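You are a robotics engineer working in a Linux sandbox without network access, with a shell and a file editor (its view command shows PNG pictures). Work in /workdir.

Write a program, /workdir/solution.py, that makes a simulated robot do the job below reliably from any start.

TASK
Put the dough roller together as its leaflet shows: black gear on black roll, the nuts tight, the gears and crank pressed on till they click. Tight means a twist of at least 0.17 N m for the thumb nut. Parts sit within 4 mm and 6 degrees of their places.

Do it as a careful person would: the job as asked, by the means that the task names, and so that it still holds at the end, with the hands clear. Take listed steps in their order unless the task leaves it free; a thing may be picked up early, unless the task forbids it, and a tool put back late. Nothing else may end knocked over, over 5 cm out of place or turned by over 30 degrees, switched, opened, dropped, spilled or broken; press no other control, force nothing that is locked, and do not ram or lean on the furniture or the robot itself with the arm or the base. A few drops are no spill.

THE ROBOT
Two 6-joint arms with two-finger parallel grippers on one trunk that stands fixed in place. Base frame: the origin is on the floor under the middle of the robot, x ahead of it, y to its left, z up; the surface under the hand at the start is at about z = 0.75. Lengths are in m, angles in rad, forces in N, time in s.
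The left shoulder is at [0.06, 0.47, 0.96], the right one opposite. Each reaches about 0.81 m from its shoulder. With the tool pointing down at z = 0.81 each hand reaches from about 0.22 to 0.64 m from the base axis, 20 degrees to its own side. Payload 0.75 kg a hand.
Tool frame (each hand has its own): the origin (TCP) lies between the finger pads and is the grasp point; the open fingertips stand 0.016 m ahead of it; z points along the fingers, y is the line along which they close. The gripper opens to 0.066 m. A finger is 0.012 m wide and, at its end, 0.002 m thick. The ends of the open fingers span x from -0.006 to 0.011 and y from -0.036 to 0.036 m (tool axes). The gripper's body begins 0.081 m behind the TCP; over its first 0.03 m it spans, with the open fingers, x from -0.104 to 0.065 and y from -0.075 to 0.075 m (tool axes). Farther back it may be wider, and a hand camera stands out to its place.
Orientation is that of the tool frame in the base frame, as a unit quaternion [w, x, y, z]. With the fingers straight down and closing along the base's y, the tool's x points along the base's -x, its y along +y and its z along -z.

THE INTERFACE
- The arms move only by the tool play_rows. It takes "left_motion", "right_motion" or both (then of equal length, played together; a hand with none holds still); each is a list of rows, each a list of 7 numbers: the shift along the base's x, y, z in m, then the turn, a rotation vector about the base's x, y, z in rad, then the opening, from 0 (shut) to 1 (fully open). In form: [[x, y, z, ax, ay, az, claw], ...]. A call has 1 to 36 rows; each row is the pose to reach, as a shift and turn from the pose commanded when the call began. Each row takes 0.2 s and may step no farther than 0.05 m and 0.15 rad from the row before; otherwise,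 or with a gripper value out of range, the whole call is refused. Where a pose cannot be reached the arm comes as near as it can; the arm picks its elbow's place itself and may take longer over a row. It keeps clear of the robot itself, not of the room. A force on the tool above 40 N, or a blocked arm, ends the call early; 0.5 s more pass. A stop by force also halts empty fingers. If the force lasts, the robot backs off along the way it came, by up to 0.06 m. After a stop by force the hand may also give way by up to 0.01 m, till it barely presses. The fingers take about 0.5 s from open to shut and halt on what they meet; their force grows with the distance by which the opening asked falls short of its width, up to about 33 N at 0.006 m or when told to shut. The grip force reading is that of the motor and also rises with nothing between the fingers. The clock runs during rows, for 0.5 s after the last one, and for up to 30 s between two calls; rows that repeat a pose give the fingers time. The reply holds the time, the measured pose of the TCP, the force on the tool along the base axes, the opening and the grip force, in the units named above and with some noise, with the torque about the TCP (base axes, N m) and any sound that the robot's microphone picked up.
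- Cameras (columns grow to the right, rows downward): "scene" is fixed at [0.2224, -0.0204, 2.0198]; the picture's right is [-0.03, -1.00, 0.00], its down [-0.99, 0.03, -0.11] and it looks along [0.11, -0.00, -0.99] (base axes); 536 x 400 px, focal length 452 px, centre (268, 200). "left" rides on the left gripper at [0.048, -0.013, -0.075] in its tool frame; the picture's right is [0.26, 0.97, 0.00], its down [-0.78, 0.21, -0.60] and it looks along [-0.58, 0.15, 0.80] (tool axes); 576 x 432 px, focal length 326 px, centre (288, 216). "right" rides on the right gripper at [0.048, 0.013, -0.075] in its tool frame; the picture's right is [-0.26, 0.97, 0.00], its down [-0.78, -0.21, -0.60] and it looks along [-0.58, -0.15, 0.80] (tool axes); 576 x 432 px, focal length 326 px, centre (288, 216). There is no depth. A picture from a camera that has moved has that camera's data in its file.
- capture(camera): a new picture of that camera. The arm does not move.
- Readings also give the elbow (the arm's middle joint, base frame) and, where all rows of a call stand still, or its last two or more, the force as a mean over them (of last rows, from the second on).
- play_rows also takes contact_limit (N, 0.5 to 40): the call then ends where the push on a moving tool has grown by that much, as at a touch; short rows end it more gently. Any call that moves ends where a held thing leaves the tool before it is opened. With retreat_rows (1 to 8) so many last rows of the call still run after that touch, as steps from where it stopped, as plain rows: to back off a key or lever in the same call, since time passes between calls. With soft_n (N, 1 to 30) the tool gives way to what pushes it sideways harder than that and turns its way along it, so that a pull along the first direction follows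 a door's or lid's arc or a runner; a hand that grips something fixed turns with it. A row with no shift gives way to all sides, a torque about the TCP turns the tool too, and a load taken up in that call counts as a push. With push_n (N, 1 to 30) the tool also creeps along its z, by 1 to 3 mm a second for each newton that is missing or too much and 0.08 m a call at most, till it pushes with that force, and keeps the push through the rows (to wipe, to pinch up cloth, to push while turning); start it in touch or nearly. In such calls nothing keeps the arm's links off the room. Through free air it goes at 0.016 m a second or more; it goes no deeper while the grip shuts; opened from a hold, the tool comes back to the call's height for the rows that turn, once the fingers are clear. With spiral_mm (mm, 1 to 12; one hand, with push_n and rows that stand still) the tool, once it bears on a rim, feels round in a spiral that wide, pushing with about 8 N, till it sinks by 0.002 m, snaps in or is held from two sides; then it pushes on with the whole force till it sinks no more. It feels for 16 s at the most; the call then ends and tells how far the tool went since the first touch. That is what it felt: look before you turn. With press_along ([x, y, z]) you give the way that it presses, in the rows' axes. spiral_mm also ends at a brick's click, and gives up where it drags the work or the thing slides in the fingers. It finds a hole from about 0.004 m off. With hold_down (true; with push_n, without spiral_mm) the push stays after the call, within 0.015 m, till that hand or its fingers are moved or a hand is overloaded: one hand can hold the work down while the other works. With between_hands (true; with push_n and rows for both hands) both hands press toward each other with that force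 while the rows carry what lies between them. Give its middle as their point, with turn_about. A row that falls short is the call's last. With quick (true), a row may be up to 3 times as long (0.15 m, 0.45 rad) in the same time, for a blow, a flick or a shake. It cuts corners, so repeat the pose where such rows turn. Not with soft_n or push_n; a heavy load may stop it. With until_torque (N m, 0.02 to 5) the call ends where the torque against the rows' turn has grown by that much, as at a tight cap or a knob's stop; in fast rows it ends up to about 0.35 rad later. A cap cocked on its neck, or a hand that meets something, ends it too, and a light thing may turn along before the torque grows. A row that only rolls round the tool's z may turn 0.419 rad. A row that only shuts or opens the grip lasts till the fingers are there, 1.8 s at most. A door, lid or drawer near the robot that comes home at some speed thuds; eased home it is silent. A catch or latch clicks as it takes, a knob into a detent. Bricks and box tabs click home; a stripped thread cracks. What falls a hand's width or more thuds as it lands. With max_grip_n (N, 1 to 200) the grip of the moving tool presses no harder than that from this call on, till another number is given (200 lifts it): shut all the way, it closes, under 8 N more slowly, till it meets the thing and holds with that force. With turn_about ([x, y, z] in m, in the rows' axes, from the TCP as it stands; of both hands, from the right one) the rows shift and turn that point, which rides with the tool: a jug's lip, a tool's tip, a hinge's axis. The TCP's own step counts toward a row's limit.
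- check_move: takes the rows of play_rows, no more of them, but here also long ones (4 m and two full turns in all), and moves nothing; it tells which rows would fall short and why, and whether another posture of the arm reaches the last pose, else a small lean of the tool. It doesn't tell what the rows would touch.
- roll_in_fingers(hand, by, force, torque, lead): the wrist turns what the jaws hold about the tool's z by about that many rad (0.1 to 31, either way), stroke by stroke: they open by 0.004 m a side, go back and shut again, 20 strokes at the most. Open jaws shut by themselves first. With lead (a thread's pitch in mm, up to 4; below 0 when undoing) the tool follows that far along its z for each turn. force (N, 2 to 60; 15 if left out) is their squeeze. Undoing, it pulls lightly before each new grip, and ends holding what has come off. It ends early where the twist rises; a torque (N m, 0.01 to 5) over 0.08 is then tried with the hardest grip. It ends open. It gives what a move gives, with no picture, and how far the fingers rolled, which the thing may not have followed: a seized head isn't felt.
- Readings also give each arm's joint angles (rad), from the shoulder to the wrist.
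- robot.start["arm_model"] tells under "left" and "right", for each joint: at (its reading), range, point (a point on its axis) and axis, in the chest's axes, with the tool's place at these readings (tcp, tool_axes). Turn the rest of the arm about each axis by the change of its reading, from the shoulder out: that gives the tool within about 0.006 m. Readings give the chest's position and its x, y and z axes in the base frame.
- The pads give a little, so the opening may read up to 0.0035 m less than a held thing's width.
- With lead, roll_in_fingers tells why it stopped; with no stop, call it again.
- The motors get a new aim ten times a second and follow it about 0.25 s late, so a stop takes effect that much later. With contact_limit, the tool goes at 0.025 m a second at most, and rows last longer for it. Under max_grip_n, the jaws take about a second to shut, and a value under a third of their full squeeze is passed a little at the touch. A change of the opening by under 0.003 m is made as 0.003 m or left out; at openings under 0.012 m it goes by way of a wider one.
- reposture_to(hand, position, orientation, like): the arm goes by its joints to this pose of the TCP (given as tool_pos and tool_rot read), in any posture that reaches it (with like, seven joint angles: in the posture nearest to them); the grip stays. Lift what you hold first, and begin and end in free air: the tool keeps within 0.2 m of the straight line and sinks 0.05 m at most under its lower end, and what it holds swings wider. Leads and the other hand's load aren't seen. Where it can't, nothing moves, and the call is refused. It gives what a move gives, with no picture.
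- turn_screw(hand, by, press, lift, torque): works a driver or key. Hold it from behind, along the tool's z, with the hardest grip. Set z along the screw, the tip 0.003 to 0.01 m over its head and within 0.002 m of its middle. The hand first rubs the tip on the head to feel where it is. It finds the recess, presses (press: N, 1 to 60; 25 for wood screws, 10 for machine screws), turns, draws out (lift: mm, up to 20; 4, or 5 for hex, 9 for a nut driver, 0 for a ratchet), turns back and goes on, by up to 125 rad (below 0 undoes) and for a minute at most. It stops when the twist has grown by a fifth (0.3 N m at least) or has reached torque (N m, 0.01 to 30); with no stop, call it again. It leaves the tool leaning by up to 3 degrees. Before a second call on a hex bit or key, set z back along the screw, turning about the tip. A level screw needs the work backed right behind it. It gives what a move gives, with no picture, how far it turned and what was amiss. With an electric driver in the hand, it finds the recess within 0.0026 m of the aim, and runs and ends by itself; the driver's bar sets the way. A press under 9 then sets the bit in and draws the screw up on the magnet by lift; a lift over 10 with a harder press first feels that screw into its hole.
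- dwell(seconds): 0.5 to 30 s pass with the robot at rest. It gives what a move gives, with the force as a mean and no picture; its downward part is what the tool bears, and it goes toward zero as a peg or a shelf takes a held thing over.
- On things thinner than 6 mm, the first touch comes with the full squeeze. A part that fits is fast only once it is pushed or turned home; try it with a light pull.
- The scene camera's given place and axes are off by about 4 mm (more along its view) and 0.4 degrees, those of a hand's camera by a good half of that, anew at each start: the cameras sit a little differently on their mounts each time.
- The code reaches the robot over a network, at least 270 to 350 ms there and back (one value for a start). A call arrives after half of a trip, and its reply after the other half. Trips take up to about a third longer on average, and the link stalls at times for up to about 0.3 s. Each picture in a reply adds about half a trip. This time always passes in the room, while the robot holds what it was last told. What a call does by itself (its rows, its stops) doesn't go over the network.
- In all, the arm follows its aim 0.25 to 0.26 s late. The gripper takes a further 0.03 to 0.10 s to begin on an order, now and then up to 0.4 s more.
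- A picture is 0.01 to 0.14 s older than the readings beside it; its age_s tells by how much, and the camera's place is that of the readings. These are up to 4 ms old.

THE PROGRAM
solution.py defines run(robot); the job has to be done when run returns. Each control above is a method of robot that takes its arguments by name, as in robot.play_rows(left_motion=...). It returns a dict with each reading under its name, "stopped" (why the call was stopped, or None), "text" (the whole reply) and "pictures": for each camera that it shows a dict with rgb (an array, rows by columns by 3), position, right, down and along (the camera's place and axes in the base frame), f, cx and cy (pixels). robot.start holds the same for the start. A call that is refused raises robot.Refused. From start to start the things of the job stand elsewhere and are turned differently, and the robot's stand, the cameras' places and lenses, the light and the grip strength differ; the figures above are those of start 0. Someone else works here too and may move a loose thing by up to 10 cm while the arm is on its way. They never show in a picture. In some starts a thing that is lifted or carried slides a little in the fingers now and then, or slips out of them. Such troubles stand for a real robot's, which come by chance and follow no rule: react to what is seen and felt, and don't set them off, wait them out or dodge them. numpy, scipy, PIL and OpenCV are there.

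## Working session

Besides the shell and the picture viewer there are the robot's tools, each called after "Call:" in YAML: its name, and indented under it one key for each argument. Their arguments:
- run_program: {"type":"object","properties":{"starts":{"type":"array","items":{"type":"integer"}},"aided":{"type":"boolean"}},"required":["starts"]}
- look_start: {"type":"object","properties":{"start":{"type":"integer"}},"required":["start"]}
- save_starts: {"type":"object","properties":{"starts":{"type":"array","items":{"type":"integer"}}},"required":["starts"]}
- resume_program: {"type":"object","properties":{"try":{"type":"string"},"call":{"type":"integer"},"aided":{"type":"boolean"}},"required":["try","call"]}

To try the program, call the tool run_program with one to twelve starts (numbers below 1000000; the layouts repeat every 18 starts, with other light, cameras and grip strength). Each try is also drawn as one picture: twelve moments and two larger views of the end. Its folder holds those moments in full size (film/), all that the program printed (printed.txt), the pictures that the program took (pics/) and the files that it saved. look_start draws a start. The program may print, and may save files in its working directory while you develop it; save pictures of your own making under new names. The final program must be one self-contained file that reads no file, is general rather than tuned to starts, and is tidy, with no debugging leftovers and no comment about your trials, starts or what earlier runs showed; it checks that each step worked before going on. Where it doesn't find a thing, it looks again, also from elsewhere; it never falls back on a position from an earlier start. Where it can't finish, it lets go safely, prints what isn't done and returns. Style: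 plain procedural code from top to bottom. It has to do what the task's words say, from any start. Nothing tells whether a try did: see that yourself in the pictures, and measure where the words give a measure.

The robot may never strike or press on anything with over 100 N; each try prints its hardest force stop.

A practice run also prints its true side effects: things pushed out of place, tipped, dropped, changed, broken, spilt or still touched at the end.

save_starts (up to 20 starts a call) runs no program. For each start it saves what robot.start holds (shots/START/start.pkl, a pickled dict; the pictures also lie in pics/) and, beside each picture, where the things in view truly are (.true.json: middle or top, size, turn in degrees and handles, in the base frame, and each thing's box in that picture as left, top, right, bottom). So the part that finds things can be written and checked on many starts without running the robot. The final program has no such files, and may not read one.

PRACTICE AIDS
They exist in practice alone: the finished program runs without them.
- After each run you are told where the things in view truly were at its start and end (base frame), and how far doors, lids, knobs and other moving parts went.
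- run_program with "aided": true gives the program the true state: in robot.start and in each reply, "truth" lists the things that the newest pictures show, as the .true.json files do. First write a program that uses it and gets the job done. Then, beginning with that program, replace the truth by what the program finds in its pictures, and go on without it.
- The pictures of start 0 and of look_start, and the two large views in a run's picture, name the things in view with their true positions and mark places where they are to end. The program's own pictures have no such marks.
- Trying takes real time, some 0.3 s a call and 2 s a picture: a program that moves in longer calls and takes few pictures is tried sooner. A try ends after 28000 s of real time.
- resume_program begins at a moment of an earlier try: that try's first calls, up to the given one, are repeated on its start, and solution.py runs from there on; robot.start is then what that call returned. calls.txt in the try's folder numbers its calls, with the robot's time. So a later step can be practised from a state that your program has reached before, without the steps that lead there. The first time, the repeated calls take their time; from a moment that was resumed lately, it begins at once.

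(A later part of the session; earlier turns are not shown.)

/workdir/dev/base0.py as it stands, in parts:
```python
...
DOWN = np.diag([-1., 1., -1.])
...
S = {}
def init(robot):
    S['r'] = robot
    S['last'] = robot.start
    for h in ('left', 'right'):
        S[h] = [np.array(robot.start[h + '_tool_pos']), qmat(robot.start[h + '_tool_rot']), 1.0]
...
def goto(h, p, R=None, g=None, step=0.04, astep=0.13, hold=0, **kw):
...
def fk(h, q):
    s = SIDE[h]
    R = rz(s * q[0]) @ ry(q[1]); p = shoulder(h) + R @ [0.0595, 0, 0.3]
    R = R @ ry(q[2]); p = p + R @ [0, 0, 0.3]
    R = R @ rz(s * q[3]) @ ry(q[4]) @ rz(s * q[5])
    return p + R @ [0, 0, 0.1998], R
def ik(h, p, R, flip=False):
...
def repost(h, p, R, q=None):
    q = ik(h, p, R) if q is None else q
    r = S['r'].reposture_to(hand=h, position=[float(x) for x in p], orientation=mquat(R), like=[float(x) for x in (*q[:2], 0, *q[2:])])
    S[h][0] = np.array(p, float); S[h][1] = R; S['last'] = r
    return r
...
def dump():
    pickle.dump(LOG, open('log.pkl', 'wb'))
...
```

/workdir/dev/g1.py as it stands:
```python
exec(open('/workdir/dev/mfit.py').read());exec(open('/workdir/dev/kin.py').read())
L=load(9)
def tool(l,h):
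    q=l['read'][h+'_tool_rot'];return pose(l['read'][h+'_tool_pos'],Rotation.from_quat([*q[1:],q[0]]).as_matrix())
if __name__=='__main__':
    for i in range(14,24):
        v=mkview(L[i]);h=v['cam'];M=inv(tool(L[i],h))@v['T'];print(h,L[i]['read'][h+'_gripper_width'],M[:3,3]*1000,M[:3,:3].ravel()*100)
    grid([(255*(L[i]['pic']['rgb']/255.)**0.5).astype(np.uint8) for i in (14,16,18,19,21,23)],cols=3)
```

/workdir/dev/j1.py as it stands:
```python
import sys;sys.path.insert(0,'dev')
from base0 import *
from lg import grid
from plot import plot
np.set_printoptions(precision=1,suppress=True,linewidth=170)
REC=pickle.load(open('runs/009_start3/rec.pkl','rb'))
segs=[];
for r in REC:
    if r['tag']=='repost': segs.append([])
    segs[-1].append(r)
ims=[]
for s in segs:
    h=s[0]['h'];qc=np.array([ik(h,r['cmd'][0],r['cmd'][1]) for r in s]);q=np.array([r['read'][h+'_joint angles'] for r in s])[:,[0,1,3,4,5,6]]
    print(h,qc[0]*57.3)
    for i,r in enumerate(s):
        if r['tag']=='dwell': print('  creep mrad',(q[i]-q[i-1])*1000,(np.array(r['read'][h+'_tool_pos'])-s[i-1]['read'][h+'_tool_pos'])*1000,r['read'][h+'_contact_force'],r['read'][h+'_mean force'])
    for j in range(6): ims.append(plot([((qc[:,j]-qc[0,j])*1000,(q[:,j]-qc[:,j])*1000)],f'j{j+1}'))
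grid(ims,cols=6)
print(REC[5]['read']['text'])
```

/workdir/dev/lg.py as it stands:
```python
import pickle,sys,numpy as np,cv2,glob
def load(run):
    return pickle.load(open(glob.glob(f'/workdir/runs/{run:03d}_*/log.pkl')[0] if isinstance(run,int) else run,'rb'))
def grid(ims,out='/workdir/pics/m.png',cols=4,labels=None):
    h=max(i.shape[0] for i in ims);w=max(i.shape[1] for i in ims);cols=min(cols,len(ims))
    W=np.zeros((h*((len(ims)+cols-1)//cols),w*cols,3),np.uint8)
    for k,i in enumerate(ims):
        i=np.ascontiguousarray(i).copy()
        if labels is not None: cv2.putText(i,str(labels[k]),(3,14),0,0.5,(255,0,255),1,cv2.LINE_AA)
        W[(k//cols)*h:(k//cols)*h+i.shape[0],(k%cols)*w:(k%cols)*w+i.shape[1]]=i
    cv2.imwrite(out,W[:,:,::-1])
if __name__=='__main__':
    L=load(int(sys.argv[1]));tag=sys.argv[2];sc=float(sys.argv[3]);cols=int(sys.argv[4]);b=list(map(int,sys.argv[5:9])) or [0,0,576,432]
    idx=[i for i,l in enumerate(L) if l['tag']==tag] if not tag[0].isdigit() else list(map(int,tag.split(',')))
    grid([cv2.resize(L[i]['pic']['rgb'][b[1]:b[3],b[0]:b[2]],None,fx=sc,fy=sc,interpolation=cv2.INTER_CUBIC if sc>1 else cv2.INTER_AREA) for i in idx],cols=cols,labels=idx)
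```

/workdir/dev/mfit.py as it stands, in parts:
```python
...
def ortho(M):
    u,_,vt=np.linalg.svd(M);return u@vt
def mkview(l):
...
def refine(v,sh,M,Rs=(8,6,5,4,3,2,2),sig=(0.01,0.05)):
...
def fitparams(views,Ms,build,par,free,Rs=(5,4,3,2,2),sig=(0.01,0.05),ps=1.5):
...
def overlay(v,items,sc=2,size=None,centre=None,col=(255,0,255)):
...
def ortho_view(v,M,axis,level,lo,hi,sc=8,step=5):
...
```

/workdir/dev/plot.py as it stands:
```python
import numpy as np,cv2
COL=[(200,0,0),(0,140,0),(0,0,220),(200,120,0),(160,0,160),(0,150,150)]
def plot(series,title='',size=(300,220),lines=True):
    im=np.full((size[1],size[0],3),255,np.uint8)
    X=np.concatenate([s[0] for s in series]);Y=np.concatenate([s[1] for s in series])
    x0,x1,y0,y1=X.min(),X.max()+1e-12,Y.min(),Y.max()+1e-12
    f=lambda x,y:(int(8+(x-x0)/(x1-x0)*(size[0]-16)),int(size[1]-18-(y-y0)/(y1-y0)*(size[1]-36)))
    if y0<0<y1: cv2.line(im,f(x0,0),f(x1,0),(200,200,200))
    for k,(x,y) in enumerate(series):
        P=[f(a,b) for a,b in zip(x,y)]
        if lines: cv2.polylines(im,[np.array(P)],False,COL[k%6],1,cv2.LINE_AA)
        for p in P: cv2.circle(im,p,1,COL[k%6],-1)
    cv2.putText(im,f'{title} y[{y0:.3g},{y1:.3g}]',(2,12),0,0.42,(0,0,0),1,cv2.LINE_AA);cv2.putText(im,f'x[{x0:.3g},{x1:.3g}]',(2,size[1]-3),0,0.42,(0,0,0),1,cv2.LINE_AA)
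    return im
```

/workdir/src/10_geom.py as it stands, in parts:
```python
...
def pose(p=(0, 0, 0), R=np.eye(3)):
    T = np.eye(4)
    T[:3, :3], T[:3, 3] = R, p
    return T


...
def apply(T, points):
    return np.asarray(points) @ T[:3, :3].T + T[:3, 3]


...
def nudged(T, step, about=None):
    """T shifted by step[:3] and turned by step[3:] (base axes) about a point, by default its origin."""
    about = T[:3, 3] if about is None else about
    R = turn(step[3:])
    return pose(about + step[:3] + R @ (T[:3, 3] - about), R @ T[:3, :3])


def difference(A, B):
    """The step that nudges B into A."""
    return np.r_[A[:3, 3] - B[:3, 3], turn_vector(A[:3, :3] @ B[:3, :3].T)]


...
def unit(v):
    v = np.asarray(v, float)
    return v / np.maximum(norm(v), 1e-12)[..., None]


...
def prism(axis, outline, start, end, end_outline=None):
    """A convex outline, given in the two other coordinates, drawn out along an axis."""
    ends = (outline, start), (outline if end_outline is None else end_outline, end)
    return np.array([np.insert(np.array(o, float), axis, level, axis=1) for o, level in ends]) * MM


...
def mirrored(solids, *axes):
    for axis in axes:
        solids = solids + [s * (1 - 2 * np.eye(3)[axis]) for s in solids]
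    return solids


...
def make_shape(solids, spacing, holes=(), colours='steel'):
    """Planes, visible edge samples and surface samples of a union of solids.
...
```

View /workdir/pics/m.png

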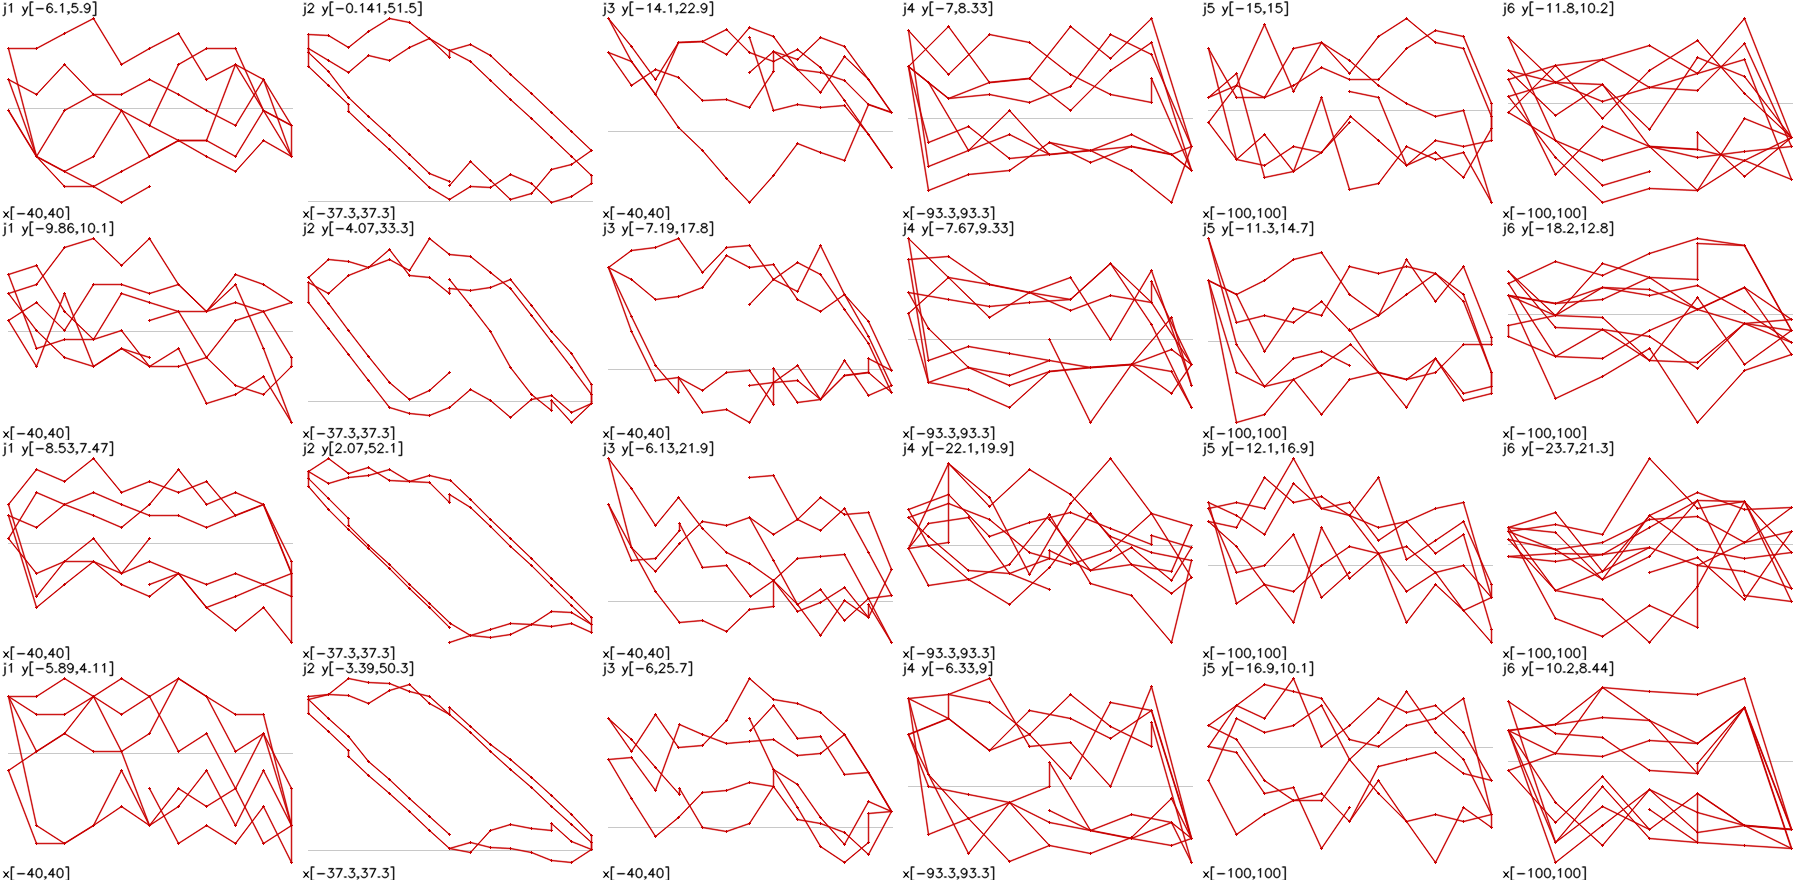

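```bash
cd /workdir && cat > dev/j2.py <<'E'
exec(open('dev/j1.py').read().split('ims=[]')[0])
np.set_printoptions(precision=2)
q=np.array([r['read'][r['h']+'_joint angles'] for r in REC])[:,[0,1,3,4,5,6]]
for j in range(6):
    st=np.arange(1.2,3.5,0.0002)*1e-3
    m=np.abs(np.exp(2j*np.pi*q[:120,j][None]/st[:,None]).mean(1));print(j,st[m.argmax()]*1000,m.max().round(2),end=' | ')
print()
e=np.array([(fk(r['h'],qq)[0]-r['read'][r['h']+'_tool_pos'])*1000 for r,qq in zip(REC,q)]);print('fk-pos',e[:120].mean(0),e[:120].std(0),e[130:].mean(0),e[130:].std(0))
s=segs[1];h='left'
for r in s[:22]:
    qc=ik(h,*r['cmd'][:2]);qq=np.array(r['read'][h+'_joint angles'])[[0,1,3,4,5,6]]
    print(r['tag'],r['read']['clock'],((qq-qc)*1000).round(0),(np.array(r['read'][h+'_tool_pos'])-r['cmd'][0])*1000,r['read'][h+'_contact_force'],r['read'][h+'_torque'])
print(np.array([r['read']['right_tool_pos'] for r in REC[:100:6]]).T*1000)
E
python3 dev/j2.py
```

```text
0 2.3339999999998753 0.49 | 1 1.7495999999999394 0.63 | 2 2.336399999999875 0.6 | 3 2.336999999999875 0.54 | 4 2.340999999999874 0.53 | 5 2.3415999999998744 0.57 | 
fk-pos [-0.08 -0.02 -0.04] [0.29 0.27 0.29] [-0.08  0.03 -0.03] [0.23 0.33 0.4 ]
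repost 81.4 [ 1. 25. -2.  0.  2. -8.] [-1.  -0.5 -6.9] [3.4, -0.6, 0.3] [0.03, 0.1, -0.05]
sweep 82.4 [ 2. 20. -2. -8. -4.  3.] [ 0.8   0.62 -4.93] [3.0, -0.2, -1.4] [0.01, -0.15, -0.05]
sweep 83.4 [-3. 14.  0. -2. -9. -9.] [ 1.16  1.02 -4.09] [1.8, 0.1, 0.4] [0.05, -0.12, -0.02]
sweep 84.4 [ 1.  7. -4. -5. -2. -3.] [ 1.67  0.79 -1.48] [0.8, -0.3, 0.4] [0.0, -0.12, -0.03]
sweep 85.4 [ 2.  2. -1. -2. -8. 11.] [ 2.3  -0.54 -0.48] [1.5, -0.4, 0.7] [0.02, -0.15, -0.01]
sweep 86.4 [ 3. -2. -1.  5. -7. 12.] [ 1.58 -1.66  0.42] [1.3, 0.1, 1.8] [-0.05, -0.12, 0.02]
dwell 90.2 [ 3.  0.  1.  3. -4.  6.] [ 0.08 -1.26 -0.48] [-0.3, -0.2, 1.1] [-0.03, -0.04, 0.02]
sweep 91.2 [ 5. -4. -0.  4.  6.  6.] [-1.07 -2.28  0.97] [1.0, 0.2, 1.7] [-0.01, 0.1, 0.03]
sweep 92.2 [ 6. -0.  6.  3. 10.  8.] [-4.55 -1.42 -1.18] [-2.1, -0.2, -0.5] [0.01, 0.13, 0.02]
sweep 93.2 [ 2.  2. 10.  4. 11. -0.] [-5.35 -0.95 -2.48] [-1.6, -0.1, -0.1] [-0.02, 0.11, 0.01]
sweep 94.2 [ 5.  7.  8.  5. 10.  7.] [-5.18 -1.38 -3.92] [-1.4, -0.9, -0.6] [-0.03, 0.11, 0.0]
sweep 95.3 [ 4. 12.  9.  8. 11. -2.] [-5.74 -1.82 -5.89] [-1.9, 0.5, -1.0] [-0.02, 0.14, 0.01]
sweep 96.2 [ 5. 18. 14.  7.  4. -3.] [-6.53 -2.46 -8.88] [-1.0, 0.3, -1.2] [0.0, 0.1, -0.02]
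sweep 97.2 [ 5. 23. 14. -4.  5. -4.] [ -6.54  -0.27 -10.18] [-1.2, 0.2, -2.2] [0.03, 0.13, -0.01]
sweep 98.2 [ 0. 26. 15. -5. -1. -9.] [ -6.1    0.67 -12.4 ] [0.2, 0.8, -1.4] [0.02, 0.08, -0.04]
sweep 99.2 [ 3. 30. 11. -6.  7. -2.] [ -6.13   0.21 -12.45] [-0.4, -0.6, -0.9] [0.02, 0.12, -0.04]
sweep 100.2 [ 1. 30. 10. -3.  9. -5.] [ -5.63   0.55 -12.22] [-0.4, -0.1, -1.3] [0.04, 0.14, 0.0]
sweep 101.3 [-4. 33.  9. -3. -4.  0.] [ -3.02   1.78 -13.26] [-0.5, 0.1, -2.1] [0.03, -0.11, -0.01]
sweep 102.4 [ 4. 27. 12. -2. -6.  5.] [ -3.24  -0.33 -11.74] [-0.6, -0.2, -1.6] [0.03, -0.12, -0.04]
sweep 103.3 [-4. 29. 14.  2. -5.  3.] [ -3.55   1.54 -12.66] [0.0, -0.2, -1.6] [0.03, -0.12, -0.01]
sweep 104.3 [-2. 27.  5. -4. -3.  4.] [-1.71  1.16 -9.61] [1.2, 0.4, -2.1] [0.02, -0.09, -0.01]
sweep 105.3 [-4. 26. -2.  6. -0.  2.] [-0.16  0.31 -7.12] [2.9, 0.0, -0.9] [-0.03, -0.09, 0.03]
[[ 252.5  251.6  251.2  251.2  251.   250.7  250.5  250.4  250.3  250.2  250.2  250.1  250.   250.   250.   250.   249.9]
 [-500.1 -500.1 -500.1 -500.  -499.9 -499.9 -500.  -500.  -500.  -500.  -500.  -500.  -499.9 -499.9 -499.9 -499.9 -499.9]
 [1095.5 1095.7 1095.8 1095.9 1096.1 1096.3 1096.4 1096.5 1096.7 1096.8 1096.9 1097.1 1097.1 1097.2 1097.2 1097.3 1097.3]]
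```

```bash
cd /workdir && cat > dev/g2.py <<'E'
__name__='x'
exec(open('dev/g1.py').read())
for run in (5,6,'runs/008_start2/log.pkl',9):
    L=load(run)
    for h in ('left','right'):
        A=np.array([(inv(tool(l,h))@mkview(l)['T'])[:3,3]*1000 for l in L if l['cam']==h])
        print(run,h,len(A),np.median(A,0),A.std(0))
for n in range(6):
    s=pickle.load(open(f'shots/{n}/start.pkl','rb'))
    print(n,[(inv(tool(dict(read=s),h))@mkview(dict(pic=s['pictures'][h],cam='scene'))['T'])[:3,3]*1000 for h in ('left','right')],[s['pictures'][h]['f'] for h in ('left','right')])
E
python3 dev/g2.py
cat > dev/e1.py <<'E'
REC = []
def rec(h, tag):
    REC.append(dict(tag=tag, h=h, cmd=[np.copy(x) for x in S[h]], read={k: v for k, v in S['last'].items() if k not in ('pictures', 'arm_model', 'truth')}))
def run(robot):
    init(robot)
    try:
        repost('right', [0.25, -0.5, 1.1], DOWN)
        h = 'left'; P = np.array([0.42, 0.1, 0.95]); R = DOWN
        repost(h, P, R); rec(h, 'repost')
        for k in range(5): S['last'] = robot.dwell(seconds=0.5); rec(h, 'dwell')
        for k in range(8): goto(h, P, R); rec(h, 'zero')
        for k in range(3): goto(h, P, R, hold=5); rec(h, 'zerohold')
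        for k in range(2): S['last'] = robot.dwell(seconds=0.5); rec(h, 'dwell')
        for hold in (0, 3):
            for k in range(6):
                P = P + [0, 0, -0.004]
                goto(h, P, R, hold=hold); rec(h, f'down{hold}')
                for j in range(2): S['last'] = robot.dwell(seconds=0.5); rec(h, 'dwell')
        for k in range(12):
            P = P + [0, 0, -0.0005]
            goto(h, P, R); rec(h, 'tiny')
        for k in range(12):
            P = P + [0, 0.0005, 0]
            goto(h, P, R); rec(h, 'tinyy')
    finally:
        pickle.dump(REC, open('rec.pkl', 'wb'))
E
cat dev/base0.py dev/sv.py dev/e1.py > solution.py
```

```text
5 left 6 [ 47.35 -12.61 -74.47] [0.43 0.3  0.1 ]
5 right 6 [ 47.63  12.72 -74.46] [0.48 0.58 0.25]
6 left 32 [ 47.54 -12.6  -74.47] [0.32 0.38 0.21]
6 right 61 [ 47.66  12.65 -74.5 ] [0.48 0.52 0.26]
runs/008_start2/log.pkl left 10 [ 47.25 -12.57 -74.34] [0.45 0.48 0.32]
runs/008_start2/log.pkl right 11 [ 48.07  12.62 -74.19] [0.63 0.77 0.36]
9 left 5 [ 47.96 -13.   -74.56] [0.11 0.09 0.09]
9 right 18 [ 47.65  12.14 -74.55] [0.42 0.63 0.2 ]
0 [array([ 47.52, -13.3 , -74.82]), array([ 47.27,  13.15, -74.66])] [326.3, 326.3]
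1 [array([ 46.97, -12.9 , -74.59]), array([ 47.77,  13.15, -74.8 ])] [326.3, 326.3]
2 [array([ 46.87, -12.11, -73.88]), array([ 48.87,  12.8 , -74.31])] [326.3, 326.3]
3 [array([ 47.97, -13.  , -74.28]), array([ 47.1 ,  12.96, -74.6 ])] [326.3, 326.3]
4 [array([ 47.4 , -12.26, -74.4 ]), array([ 48.15,  12.85, -74.99])] [326.3, 326.3]
5 [array([ 47.87, -13.2 , -74.48]), array([ 47.25,  13.2 , -74.53])] [326.3, 326.3]
```

Call:
run_program:
  starts: [0]
  aided: true

```text
start 0: the program ran to its end; ended at 104 s after 80 calls; force stops 0; side effects: none; picture: runs/010_start0/film.png
truly, at the start (base frame, m): roller frame middle [0.452, 0.04, 0.807], turned -89.0 degrees; flour catcher middle [0.514, -0.195, 0.767], turned 61.0 degrees; finger guard middle [0.631, 0.026, 0.752], turned 146.0 degrees; feed chute middle [0.594, 0.238, 0.778], turned 112.0 degrees; bearing block middle [0.306, 0.051, 0.763], turned 67.0 degrees; clamp bar middle [0.325, -0.482, 0.768], turned 82.0 degrees; bearing block middle [0.375, -0.245, 0.771], turned -90.0 degrees; clamp bar middle [0.375, -0.35, 0.768], turned -90.0 degrees; drive roll middle [0.327, 0.353, 0.779], turned 175.0 degrees; idler roll middle [0.39, 0.361, 0.779], turned 175.0 degrees; gear cover middle [0.592, -0.579, 0.766], turned -127.0 degrees; thumb nut middle [0.664, -0.347, 0.758], turned -6.0 degrees; thumb nut middle [0.303, -0.224, 0.766], turned -46.0 degrees; thumb nut middle [0.307, -0.123, 0.758], turned 148.0 degrees; thumb nut middle [0.587, -0.4, 0.766], turned 174.0 degrees; white roll gear middle [0.445, -0.41, 0.775], turned -180.0 degrees
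truly, at the end (base frame, m): roller frame middle [0.452, 0.04, 0.807], turned -89.0 degrees; flour catcher middle [0.514, -0.195, 0.767], turned 61.0 degrees; finger guard middle [0.631, 0.026, 0.752], turned 146.0 degrees; feed chute middle [0.594, 0.238, 0.778], turned 112.0 degrees; bearing block middle [0.306, 0.051, 0.763], turned 67.0 degrees; clamp bar middle [0.325, -0.482, 0.768], turned 82.0 degrees; bearing block middle [0.375, -0.245, 0.771], turned -90.0 degrees; clamp bar middle [0.375, -0.35, 0.768], turned -90.0 degrees; drive roll middle [0.327, 0.353, 0.779], turned 175.0 degrees; idler roll middle [0.39, 0.361, 0.779], turned 175.0 degrees; gear cover middle [0.592, -0.579, 0.766], turned -127.0 degrees; thumb nut middle [0.664, -0.347, 0.758], turned -6.0 degrees; thumb nut middle [0.303, -0.224, 0.766], turned -46.0 degrees; thumb nut middle [0.307, -0.123, 0.758], turned 148.0 degrees; thumb nut middle [0.587, -0.4, 0.766], turned 174.0 degrees; white roll gear middle [0.445, -0.41, 0.775], turned -180.0 degrees
```

```bash
cd /workdir && cat > dev/j3.py <<'E'
import sys;sys.path.insert(0,'dev')
from base0 import *
np.set_printoptions(precision=1,suppress=True,linewidth=170)
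REC=pickle.load(open('runs/010_start0/rec.pkl','rb'));h='left'
for r in REC:
    qc=ik(h,*r['cmd'][:2]);qq=np.array(r['read'][h+'_joint angles'])[[0,1,3,4,5,6]]
    print(r['tag'],r['read']['clock'],((qq-qc)*1000).round(0).astype(int),(np.array(r['read'][h+'_tool_pos'])-[0.42,0.1,0.95])*1000)
E
python3 dev/j3.py
```

```text
repost 3.6 [ 2  1 21  0 -1  2] [-4.3  2.1 -6.2]
dwell 4.9 [ 2  3 18  0 -2  2] [-3.3  1.6 -6.3]
dwell 6.3 [ 2  3 16  0 -2  2] [-3.   1.5 -6.2]
dwell 7.7 [ 2  3 16  0 -2  2] [-2.8  1.6 -6.1]
dwell 9.1 [ 2  3 14  0 -2  2] [-2.6  1.5 -6.1]
dwell 10.5 [ 2  6 11  0  1  2] [-1.9  1.  -6.5]
zero 11.6 [2 8 9 0 1 2] [-1.8  1.  -6.4]
zero 12.7 [2 8 9 0 1 2] [-1.6  0.9 -6.4]
zero 13.7 [0 8 7 0 1 2] [-1.5  0.9 -6.3]
zero 14.8 [0 8 7 0 1 2] [-1.6  1.  -6.4]
zero 15.9 [0 8 7 0 1 2] [-1.5  1.  -6.5]
zero 16.9 [ 0 10  5  0  1  2] [-1.4  0.9 -6.5]
zero 18.0 [ 0 10  5  0  1  2] [-1.4  0.9 -6.5]
zero 19.0 [ 0 10  5  0  1  2] [-1.3  0.9 -6.6]
zerohold 21.1 [ 0 10  5  0  1  2] [-1.2  1.  -6.7]
zerohold 23.1 [ 0 12  5  0  3  2] [-1.1  1.  -6.8]
zerohold 25.1 [ 0 12  4  0  3  2] [-1.   0.9 -6.7]
dwell 26.5 [ 0 12  4  0  3  2] [-0.9  0.9 -6.8]
dwell 27.9 [ 0 12  4  0  3  2] [-0.9  0.9 -6.9]
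down0 29.0 [ 0 10 -4  0  6  2] [-0.5  0.4 -8.5]
dwell 30.3 [ 0 11 -2  0  6  2] [-0.6  0.5 -9. ]
dwell 31.7 [ 0 11  0  0  6  2] [-0.6  0.6 -9.4]
down0 32.8 [ 0  9 -7  0  9  2] [ -0.4   0.3 -10.9]
dwell 34.1 [ 0  9 -5  0  9  2] [ -0.5   0.4 -11.4]
dwell 35.5 [ 0  9 -5  0  8  2] [ -0.2   0.6 -12. ]
down0 36.6 [ 0  9 -6  0  7  2] [  0.1   0.3 -14.9]
dwell 38.0 [ 0  9 -1  0  6  2] [ -0.4   0.7 -16.4]
dwell 39.4 [ 0  9 -1  0  6  2] [ -0.5   0.8 -16.9]
down0 40.5 [ 0  9 -6  0  9  2] [ -0.1   0.5 -18.8]
dwell 41.9 [ 0  9 -4  0  7  2] [ -0.2   0.7 -19.3]
dwell 43.2 [ 0  9 -4  0  7  2] [ -0.3   0.7 -19.5]
down0 44.4 [ 0  9 -7  0  9  2] [ -0.1   0.3 -22.6]
dwell 45.8 [ 0 10 -2  0  5  2] [ -0.5   0.8 -24.2]
dwell 47.1 [ 0 10 -2  0  5  2] [ -0.6   0.9 -24.6]
down0 48.2 [ 0  7 -6  0  8  2] [  0.    0.5 -26.3]
dwell 49.6 [ 0  7 -4  0  8  2] [ -0.2   0.6 -26.9]
dwell 50.9 [ 0  9 -4  0  8  2] [ -0.3   0.7 -27.4]
down3 52.6 [-1  9 -8  0  9  2] [  0.1   0.4 -30.8]
dwell 54.0 [-1 11 -8  0  9  2] [  0.    0.6 -31.2]
dwell 55.3 [-1 11 -6  0  9  2] [ -0.2   0.6 -31.6]
down3 57.1 [-1  9 -2  0  7  2] [ -0.4   1.  -36.3]
dwell 58.5 [-1  9 -2  0  5  2] [ -0.6   1.2 -36.7]
dwell 59.8 [-1  9  0  0  5  2] [ -0.8   1.2 -37.1]
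down3 61.4 [-1  8 -2  0  6  2] [ -0.6   0.9 -39.1]
dwell 62.8 [-1  8 -2  0  6  2] [ -0.7   1.  -39.6]
dwell 64.2 [-1  8  0  0  6  2] [ -0.6   1.2 -40.2]
down3 65.9 [-1  7 -3  0  6  2] [ -0.3   1.  -43.1]
dwell 67.3 [-1  9 -1  0  5  2] [ -0.5   1.2 -43.6]
dwell 68.8 [-1  9 -1  0  5  0] [ -0.7   1.  -44.2]
down3 70.4 [-1  7 -2  0  5  0] [ -0.2   0.9 -46.8]
dwell 71.8 [-1  7 -2  0  5  0] [ -0.3   1.  -47.3]
dwell 73.1 [-1  9 -2  0  5  0] [ -0.5   0.9 -47.6]
down3 74.9 [-1  7 -4  0  7  0] [ -0.1   0.8 -50.3]
dwell 76.2 [-1  9 -4  0  7  0] [ -0.2   1.  -50.8]
dwell 77.6 [-1  9 -2  0  7  0] [ -0.2   0.9 -51.4]
tiny 78.6 [-1  9 -3  0  8  0] [ -0.3   1.  -51.7]
tiny 79.7 [-1  8 -4  0  9  0] [ -0.4   1.1 -51.9]
tiny 80.8 [-1  8 -4  0  7  0] [  0.    0.7 -52.3]
tiny 81.8 [-1  8 -3  0  6  0] [ -0.1   0.8 -53.3]
tiny 82.9 [-1  8 -4  0  7  0] [ -0.3   0.9 -53.7]
tiny 84.0 [-1  7 -3  0  9  0] [ -0.4   1.1 -53.9]
tiny 85.0 [-1  7 -4  0  9  0] [ -0.4   1.1 -54.2]
tiny 86.1 [-1  7 -5  0  6  0] [  0.1   0.8 -54.7]
tiny 87.2 [-1  8 -3  0  8  0] [  0.    0.9 -55.1]
tiny 88.3 [-1 10 -4  0  7  0] [ -0.4   1.  -56.2]
tiny 89.4 [-1  9 -4  0  8  0] [ -0.5   1.1 -56.5]
tiny 90.5 [-1  9 -5  0  9  0] [ -0.2   1.  -56.9]
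tinyy 91.5 [ 0 10 -8  0 10  1] [ -0.3   1.1 -57.3]
tinyy 92.5 [ 0 11 -3  0  7  1] [ -1.3   1.7 -59.4]
tinyy 93.6 [ 1 15 -5  0  8  2] [ -1.3   1.7 -59.7]
tinyy 94.7 [ 2 16 -2  0  6  3] [ -1.9   2.4 -61.6]
tinyy 95.7 [ 2 18 -3  0  7  3] [ -2.    2.6 -61.9]
tinyy 96.9 [ 3 19 -6  0  8  4] [ -2.2   2.9 -62. ]
tinyy 98.0 [ 4 20 -4  0  7  5] [ -2.2   3.4 -62.6]
tinyy 99.1 [ 2 22 -1  0  6  4] [ -2.4   4.7 -64.5]
tinyy 100.1 [ 3 23 -2  0  7  5] [ -2.5   4.9 -64.7]
tinyy 101.2 [ 2 24 -4  0  8  4] [ -2.2   5.5 -65. ]
tinyy 102.3 [ 2 26 -6  0  7  4] [ -2.2   5.7 -65.2]
tinyy 103.4 [ 1 27 -7  0  8  3] [ -1.9   6.1 -65.5]
```

```bash
cd /workdir
cat > dev/g3.py <<'E'
__name__='x'
exec(open('dev/g1.py').read())
# rectified side views of the left gripper, using picked tip positions to take out the pose error
def rect(i,tip_uv,tip,axis,level,lo,hi,sc,roll=0):
    v=mkview(L[i]);M=inv(v['T'])@tool(L[i],'left')
    a=unit(apply(M,np.array(tip)*MM));b=unit(np.r_[(np.array(tip_uv)-v['c'])/v['f'],1])
    M=nudged(M,np.r_[0,0,0,np.cross(a,b)],np.zeros(3));M=nudged(M,np.r_[0,0,0,b*np.radians(roll)],np.zeros(3))
    v['rgb']=(255*(v['rgb']/255.)**0.7).astype(np.uint8)
    return ortho_view(v,M,axis,level,lo,hi,sc,10)
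ims=[rect(12,(217+60,122),(0,0,16),1,-4,(-115,-200),(75,25),3.5),rect(13,(212+60,119),(0,0,16),0,5,(-95,-200),(95,25),3.5),rect(5,(264+60,154),(0,-34,16),1,-38,(-47,-85),(47,25),7)]
grid(ims,cols=3)
E
python3 dev/g3.py
```

```text
(no output)
```

View /workdir/pics/m.png

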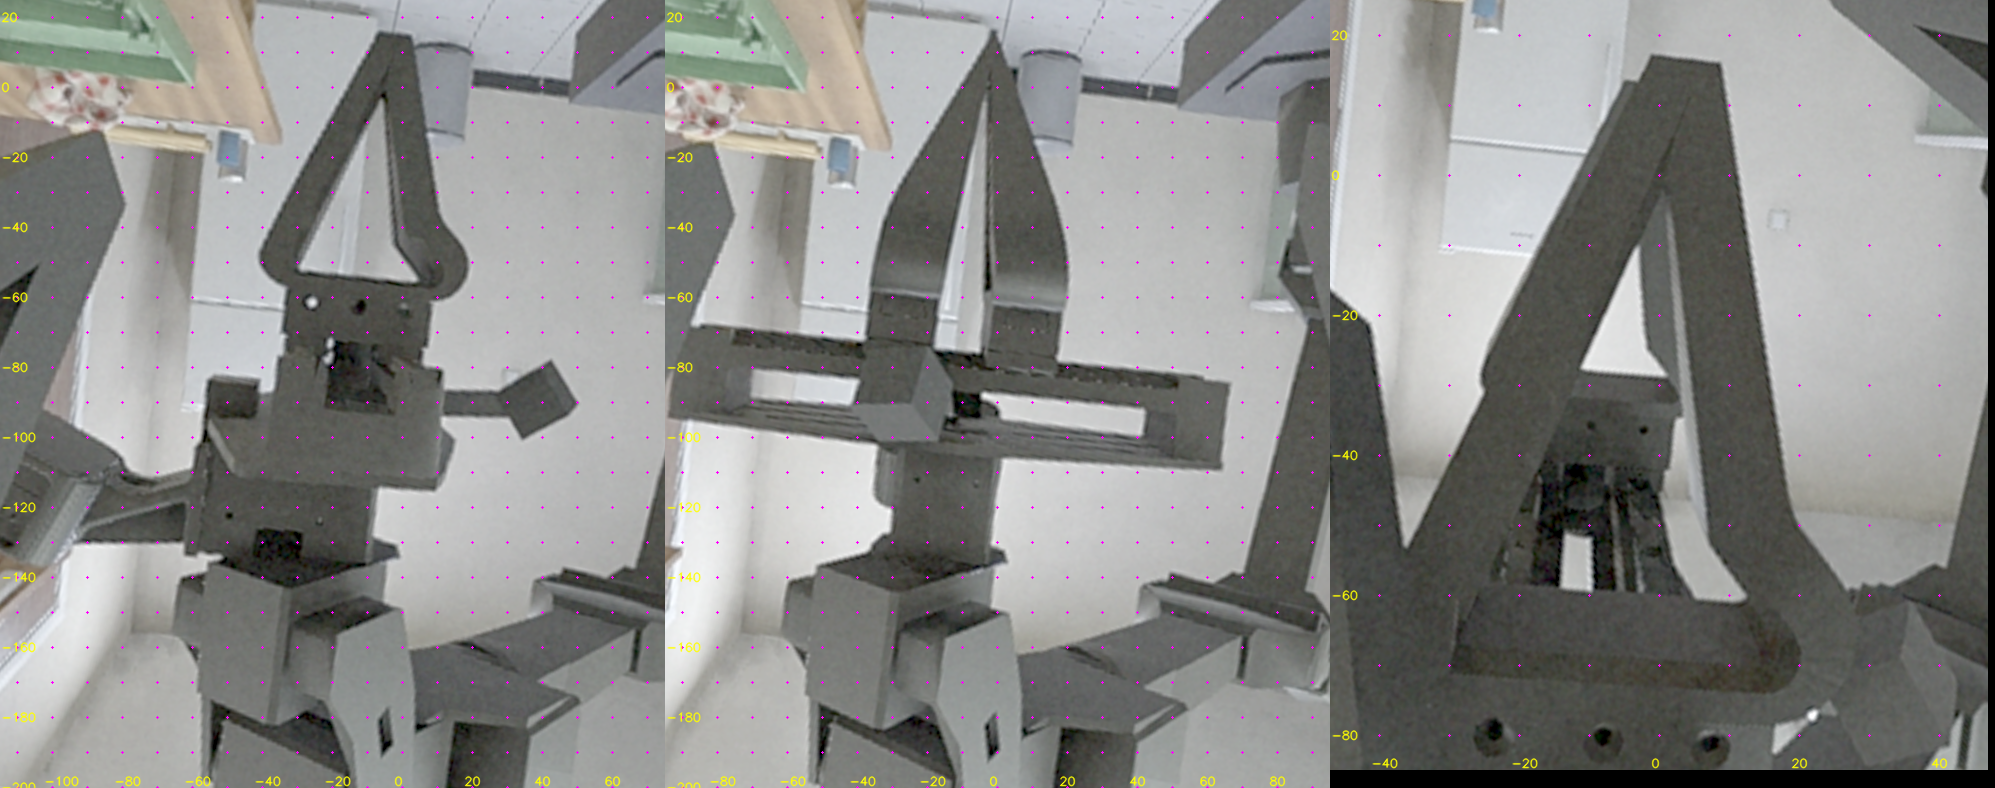

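```bash
cd /workdir && cat > dev/g4.py <<'E'
__name__='x'
exec(open('dev/g1.py').read())
MOUNT={h:pose([0.0476,-0.0128*s,-0.0745],ortho(np.array([[.2565*s,-.7754,-.577],[.9665,.2055*s,.1533*s],[0,-.597,.8022]]))) for h,s in (('left',1),('right',-1))}
V=[];Ms=[]
for n in range(18):
    s=pickle.load(open(f'shots/{n}/start.pkl','rb'))
    for h in ('left','right'):
        v=mkview(dict(pic=s['pictures'][h],cam='scene'));v['mask'][260:]=1;V.append(v);Ms.append(inv(MOUNT[h]))
def build(p):
    g=type('P',(),p);r=lambda a,b,c,d:[(a,33+c),(b,33+c),(b,33+d),(a,33+d)]
    return mirrored([prism(2,r(g.a0,g.b0,g.c0,g.d0),-35,g.z,r(g.a1,g.b1,g.c1,g.d1))],1),[],1
par=dict(a0=-24,b0=19,c0=2,d0=20,a1=-3,b1=7,c1=0,d1=1.5,z=16)
sh=make_shape(*build(par)[::2])
for k in range(3):
    Ms2=[refine(v,sh,M,(14,10,6,4,3),(0.002,0.003))[0] for v,M in zip(V,Ms)] if k==0 else Ms2
    par,Ms2=fitparams(V,Ms2,build,par,list(par),Rs=(10,8,5,4,3,2) if k==0 else (4,3,2),sig=(0.002,0.003),ps=3)
    D=np.array([difference(inv(a),inv(b)) for a,b in zip(Ms2,Ms)])*1000
    print(D[::2].mean(0),D[1::2].mean(0),D.std(0))
    m=D.mean(0)
    for kk in ('a0','b0','a1','b1'): par[kk]-=m[0]
    par['z']-=m[2]
    Ms2=[M@pose([m[0]*MM,0,m[2]*MM]) for M in Ms2]
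    sh=make_shape(*build(par)[::2])
grid([overlay(V[i],[(sh,Ms2[i])],1.5,(576,260),(288,200)) for i in (0,1,6,9)],cols=2)
E
python3 dev/g4.py
```

```text
a0=-17.92(0.61) b0=18.18(0.38) c0=2.72(0.28) d0=20.93(0.45) a1=0.27(0.52) b1=9.43(0.45) c1=-2.33(0.27) d1=-0.82(0.30) z=10.91(0.56)
[-1.02  1.17 -0.24  1.01 -0.87  0.33] [-1.23 -0.69  0.18 -0.61 -0.73 -0.22] [1.6  1.37 2.34 1.26 0.77 1.8 ]
a0=-16.79(0.61) b0=19.31(0.38) c0=2.70(0.28) d0=20.90(0.45) a1=1.54(0.52) b1=10.68(0.45) c1=-2.43(0.27) d1=-0.90(0.30) z=10.64(0.55)
[ 0.09  1.24 -0.21  1.43 -0.83  0.56] [-0.1  -0.75  0.17 -0.62 -0.73 -0.55] [1.62 1.41 2.37 1.6  1.11 2.31]
a0=-16.78(0.61) b0=19.32(0.38) c0=2.68(0.28) d0=20.88(0.45) a1=1.55(0.52) b1=10.68(0.45) c1=-2.43(0.27) d1=-0.90(0.30) z=10.64(0.55)
[ 0.1   1.28 -0.2   1.79 -0.81  0.76] [-0.1  -0.77  0.19 -0.75 -0.71 -0.71] [1.61 1.44 2.36 1.88 1.35 2.56]
```

View /workdir/pics/m.png

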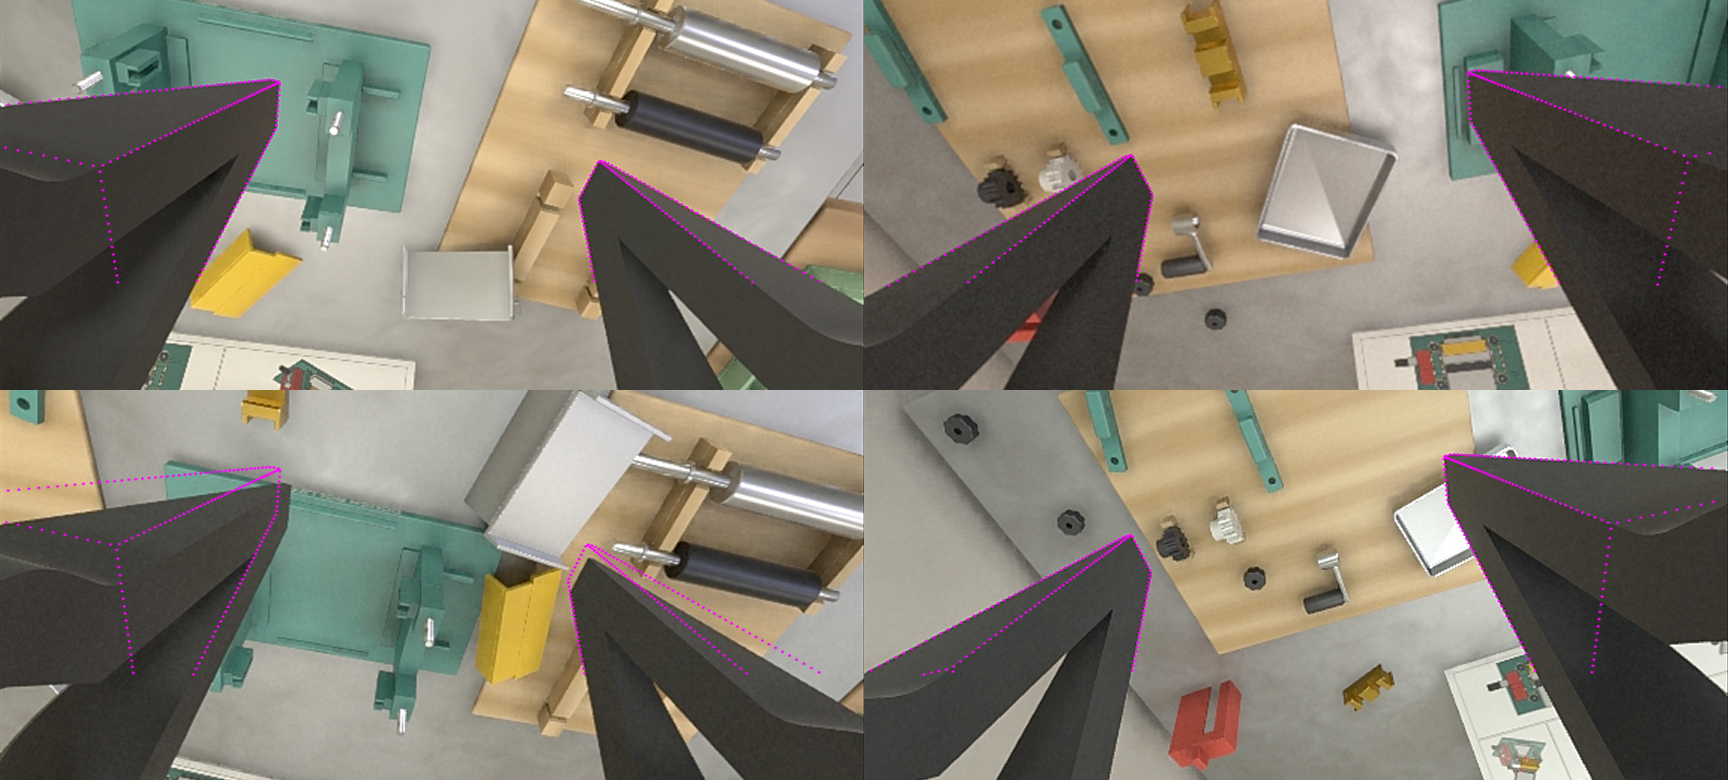

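```bash
cd /workdir && cat > dev/g5.py <<'E'
exec(open('dev/g4.py').read().split('par=dict')[0])
par=dict(a0=-20,b0=17.5,c0=4.5,d0=23,a1=-1.6,b1=8.2,c1=0,d1=1.6,z=16.5)
def build(p,o=33):
    g=type('P',(),p);r=lambda a,b,c,d:[(a,o+c),(b,o+c),(b,o+d),(a,o+d)]
    return mirrored([prism(2,r(g.a0,g.b0,g.c0,g.d0),-30,g.z,r(g.a1,g.b1,g.c1,g.d1))],1),[],1
def fit(v,sh,M):
    return max([refine(v,sh,nudged(M,np.r_[d,0,0,0]),(10,6,4,3),(0.003,0.002)) for d in np.vstack([np.zeros(3),np.eye(3)[:2]*0.003,-np.eye(3)[:2]*0.003])],key=lambda r:r[1])[0]
for k in range(3):
    sh=make_shape(*build(par)[::2])
    Ms2=[fit(v,sh,M) for v,M in zip(V,Ms)] if k<2 else Ms2
    par,Ms2=fitparams(V,Ms2,build,par,[k for k in par if k!='c1'],Rs=(5,4,3,2),sig=(0.003,0.003),ps=3)
    D=np.array([difference(inv(a),inv(b)) for a,b in zip(Ms2,Ms)])*1000
    print(D[::2].mean(0),D[1::2].mean(0),D.std(0))
    m=D.mean(0)
    for kk in ('a0','b0','a1','b1'): par[kk]-=m[0]
    par['z']-=m[2]
    Ms2=[M@pose([m[0]*MM,0,m[2]*MM]) for M in Ms2]
print(par)
ims=[]
for i0,M in ((14,Ms2[6]),(19,Ms2[7])):
  print(difference(inv(M),MOUNT[L[i0]['cam']])*1000)
  for i in (i0,i0+2,i0+4):
    v=mkview(L[i]);v['mask'][:]=0;o=L[i]['read'][v['cam']+'_gripper_width']*500
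    ims.append(overlay(v,[(make_shape(*build(par,o)[::2]),M)],2,(280,130),(288,190)))
grid(ims,cols=3)
E
python3 dev/g5.py
```

```text
a0=-20.25(0.55) b0=17.02(0.49) c0=5.17(0.13) d0=23.77(0.21) a1=-1.70(0.48) b1=8.17(0.48) d1=1.63(0.11) z=16.62(0.21)
[ 0.44  0.4  -0.41  0.8  -0.58  0.48] [-0.22 -0.08  0.32 -0.25 -0.47 -0.58] [2.14 1.08 2.49 1.21 0.79 1.89]
a0=-20.83(0.55) b0=16.83(0.49) c0=5.35(0.13) d0=24.17(0.21) a1=-1.78(0.48) b1=8.07(0.48) d1=1.63(0.11) z=16.76(0.21)
[ 0.23  0.46 -0.18  0.7  -0.05  0.33] [-0.37 -0.05  0.43  0.05  0.02 -0.64] [2.18 1.09 2.46 1.25 0.83 2.09]
a0=-20.89(0.55) b0=16.88(0.49) c0=5.39(0.13) d0=24.27(0.21) a1=-1.71(0.48) b1=8.14(0.48) d1=1.64(0.11) z=16.80(0.21)
[ 0.3   0.51 -0.15  1.04 -0.05  0.65] [-0.29 -0.08  0.47 -0.01  0.05 -0.89] [2.19 1.09 2.46 1.48 1.2  2.46]
{'a0': np.float64(-20.895618885394423), 'b0': np.float64(16.87796458145857), 'c0': np.float64(5.390371837277664), 'd0': np.float64(24.26990925354536), 'a1': np.float64(-1.7130336224026712), 'b1': np.float64(8.138482761242702), 'c1': 0, 'd1': np.float64(1.6402516268342064), 'z': np.float64(16.634537184601534)}
[ 3.66 -0.11  1.36 -0.3   0.01  0.65]
[ 1.19  0.43  3.77 -1.   -1.5  -0.82]
```

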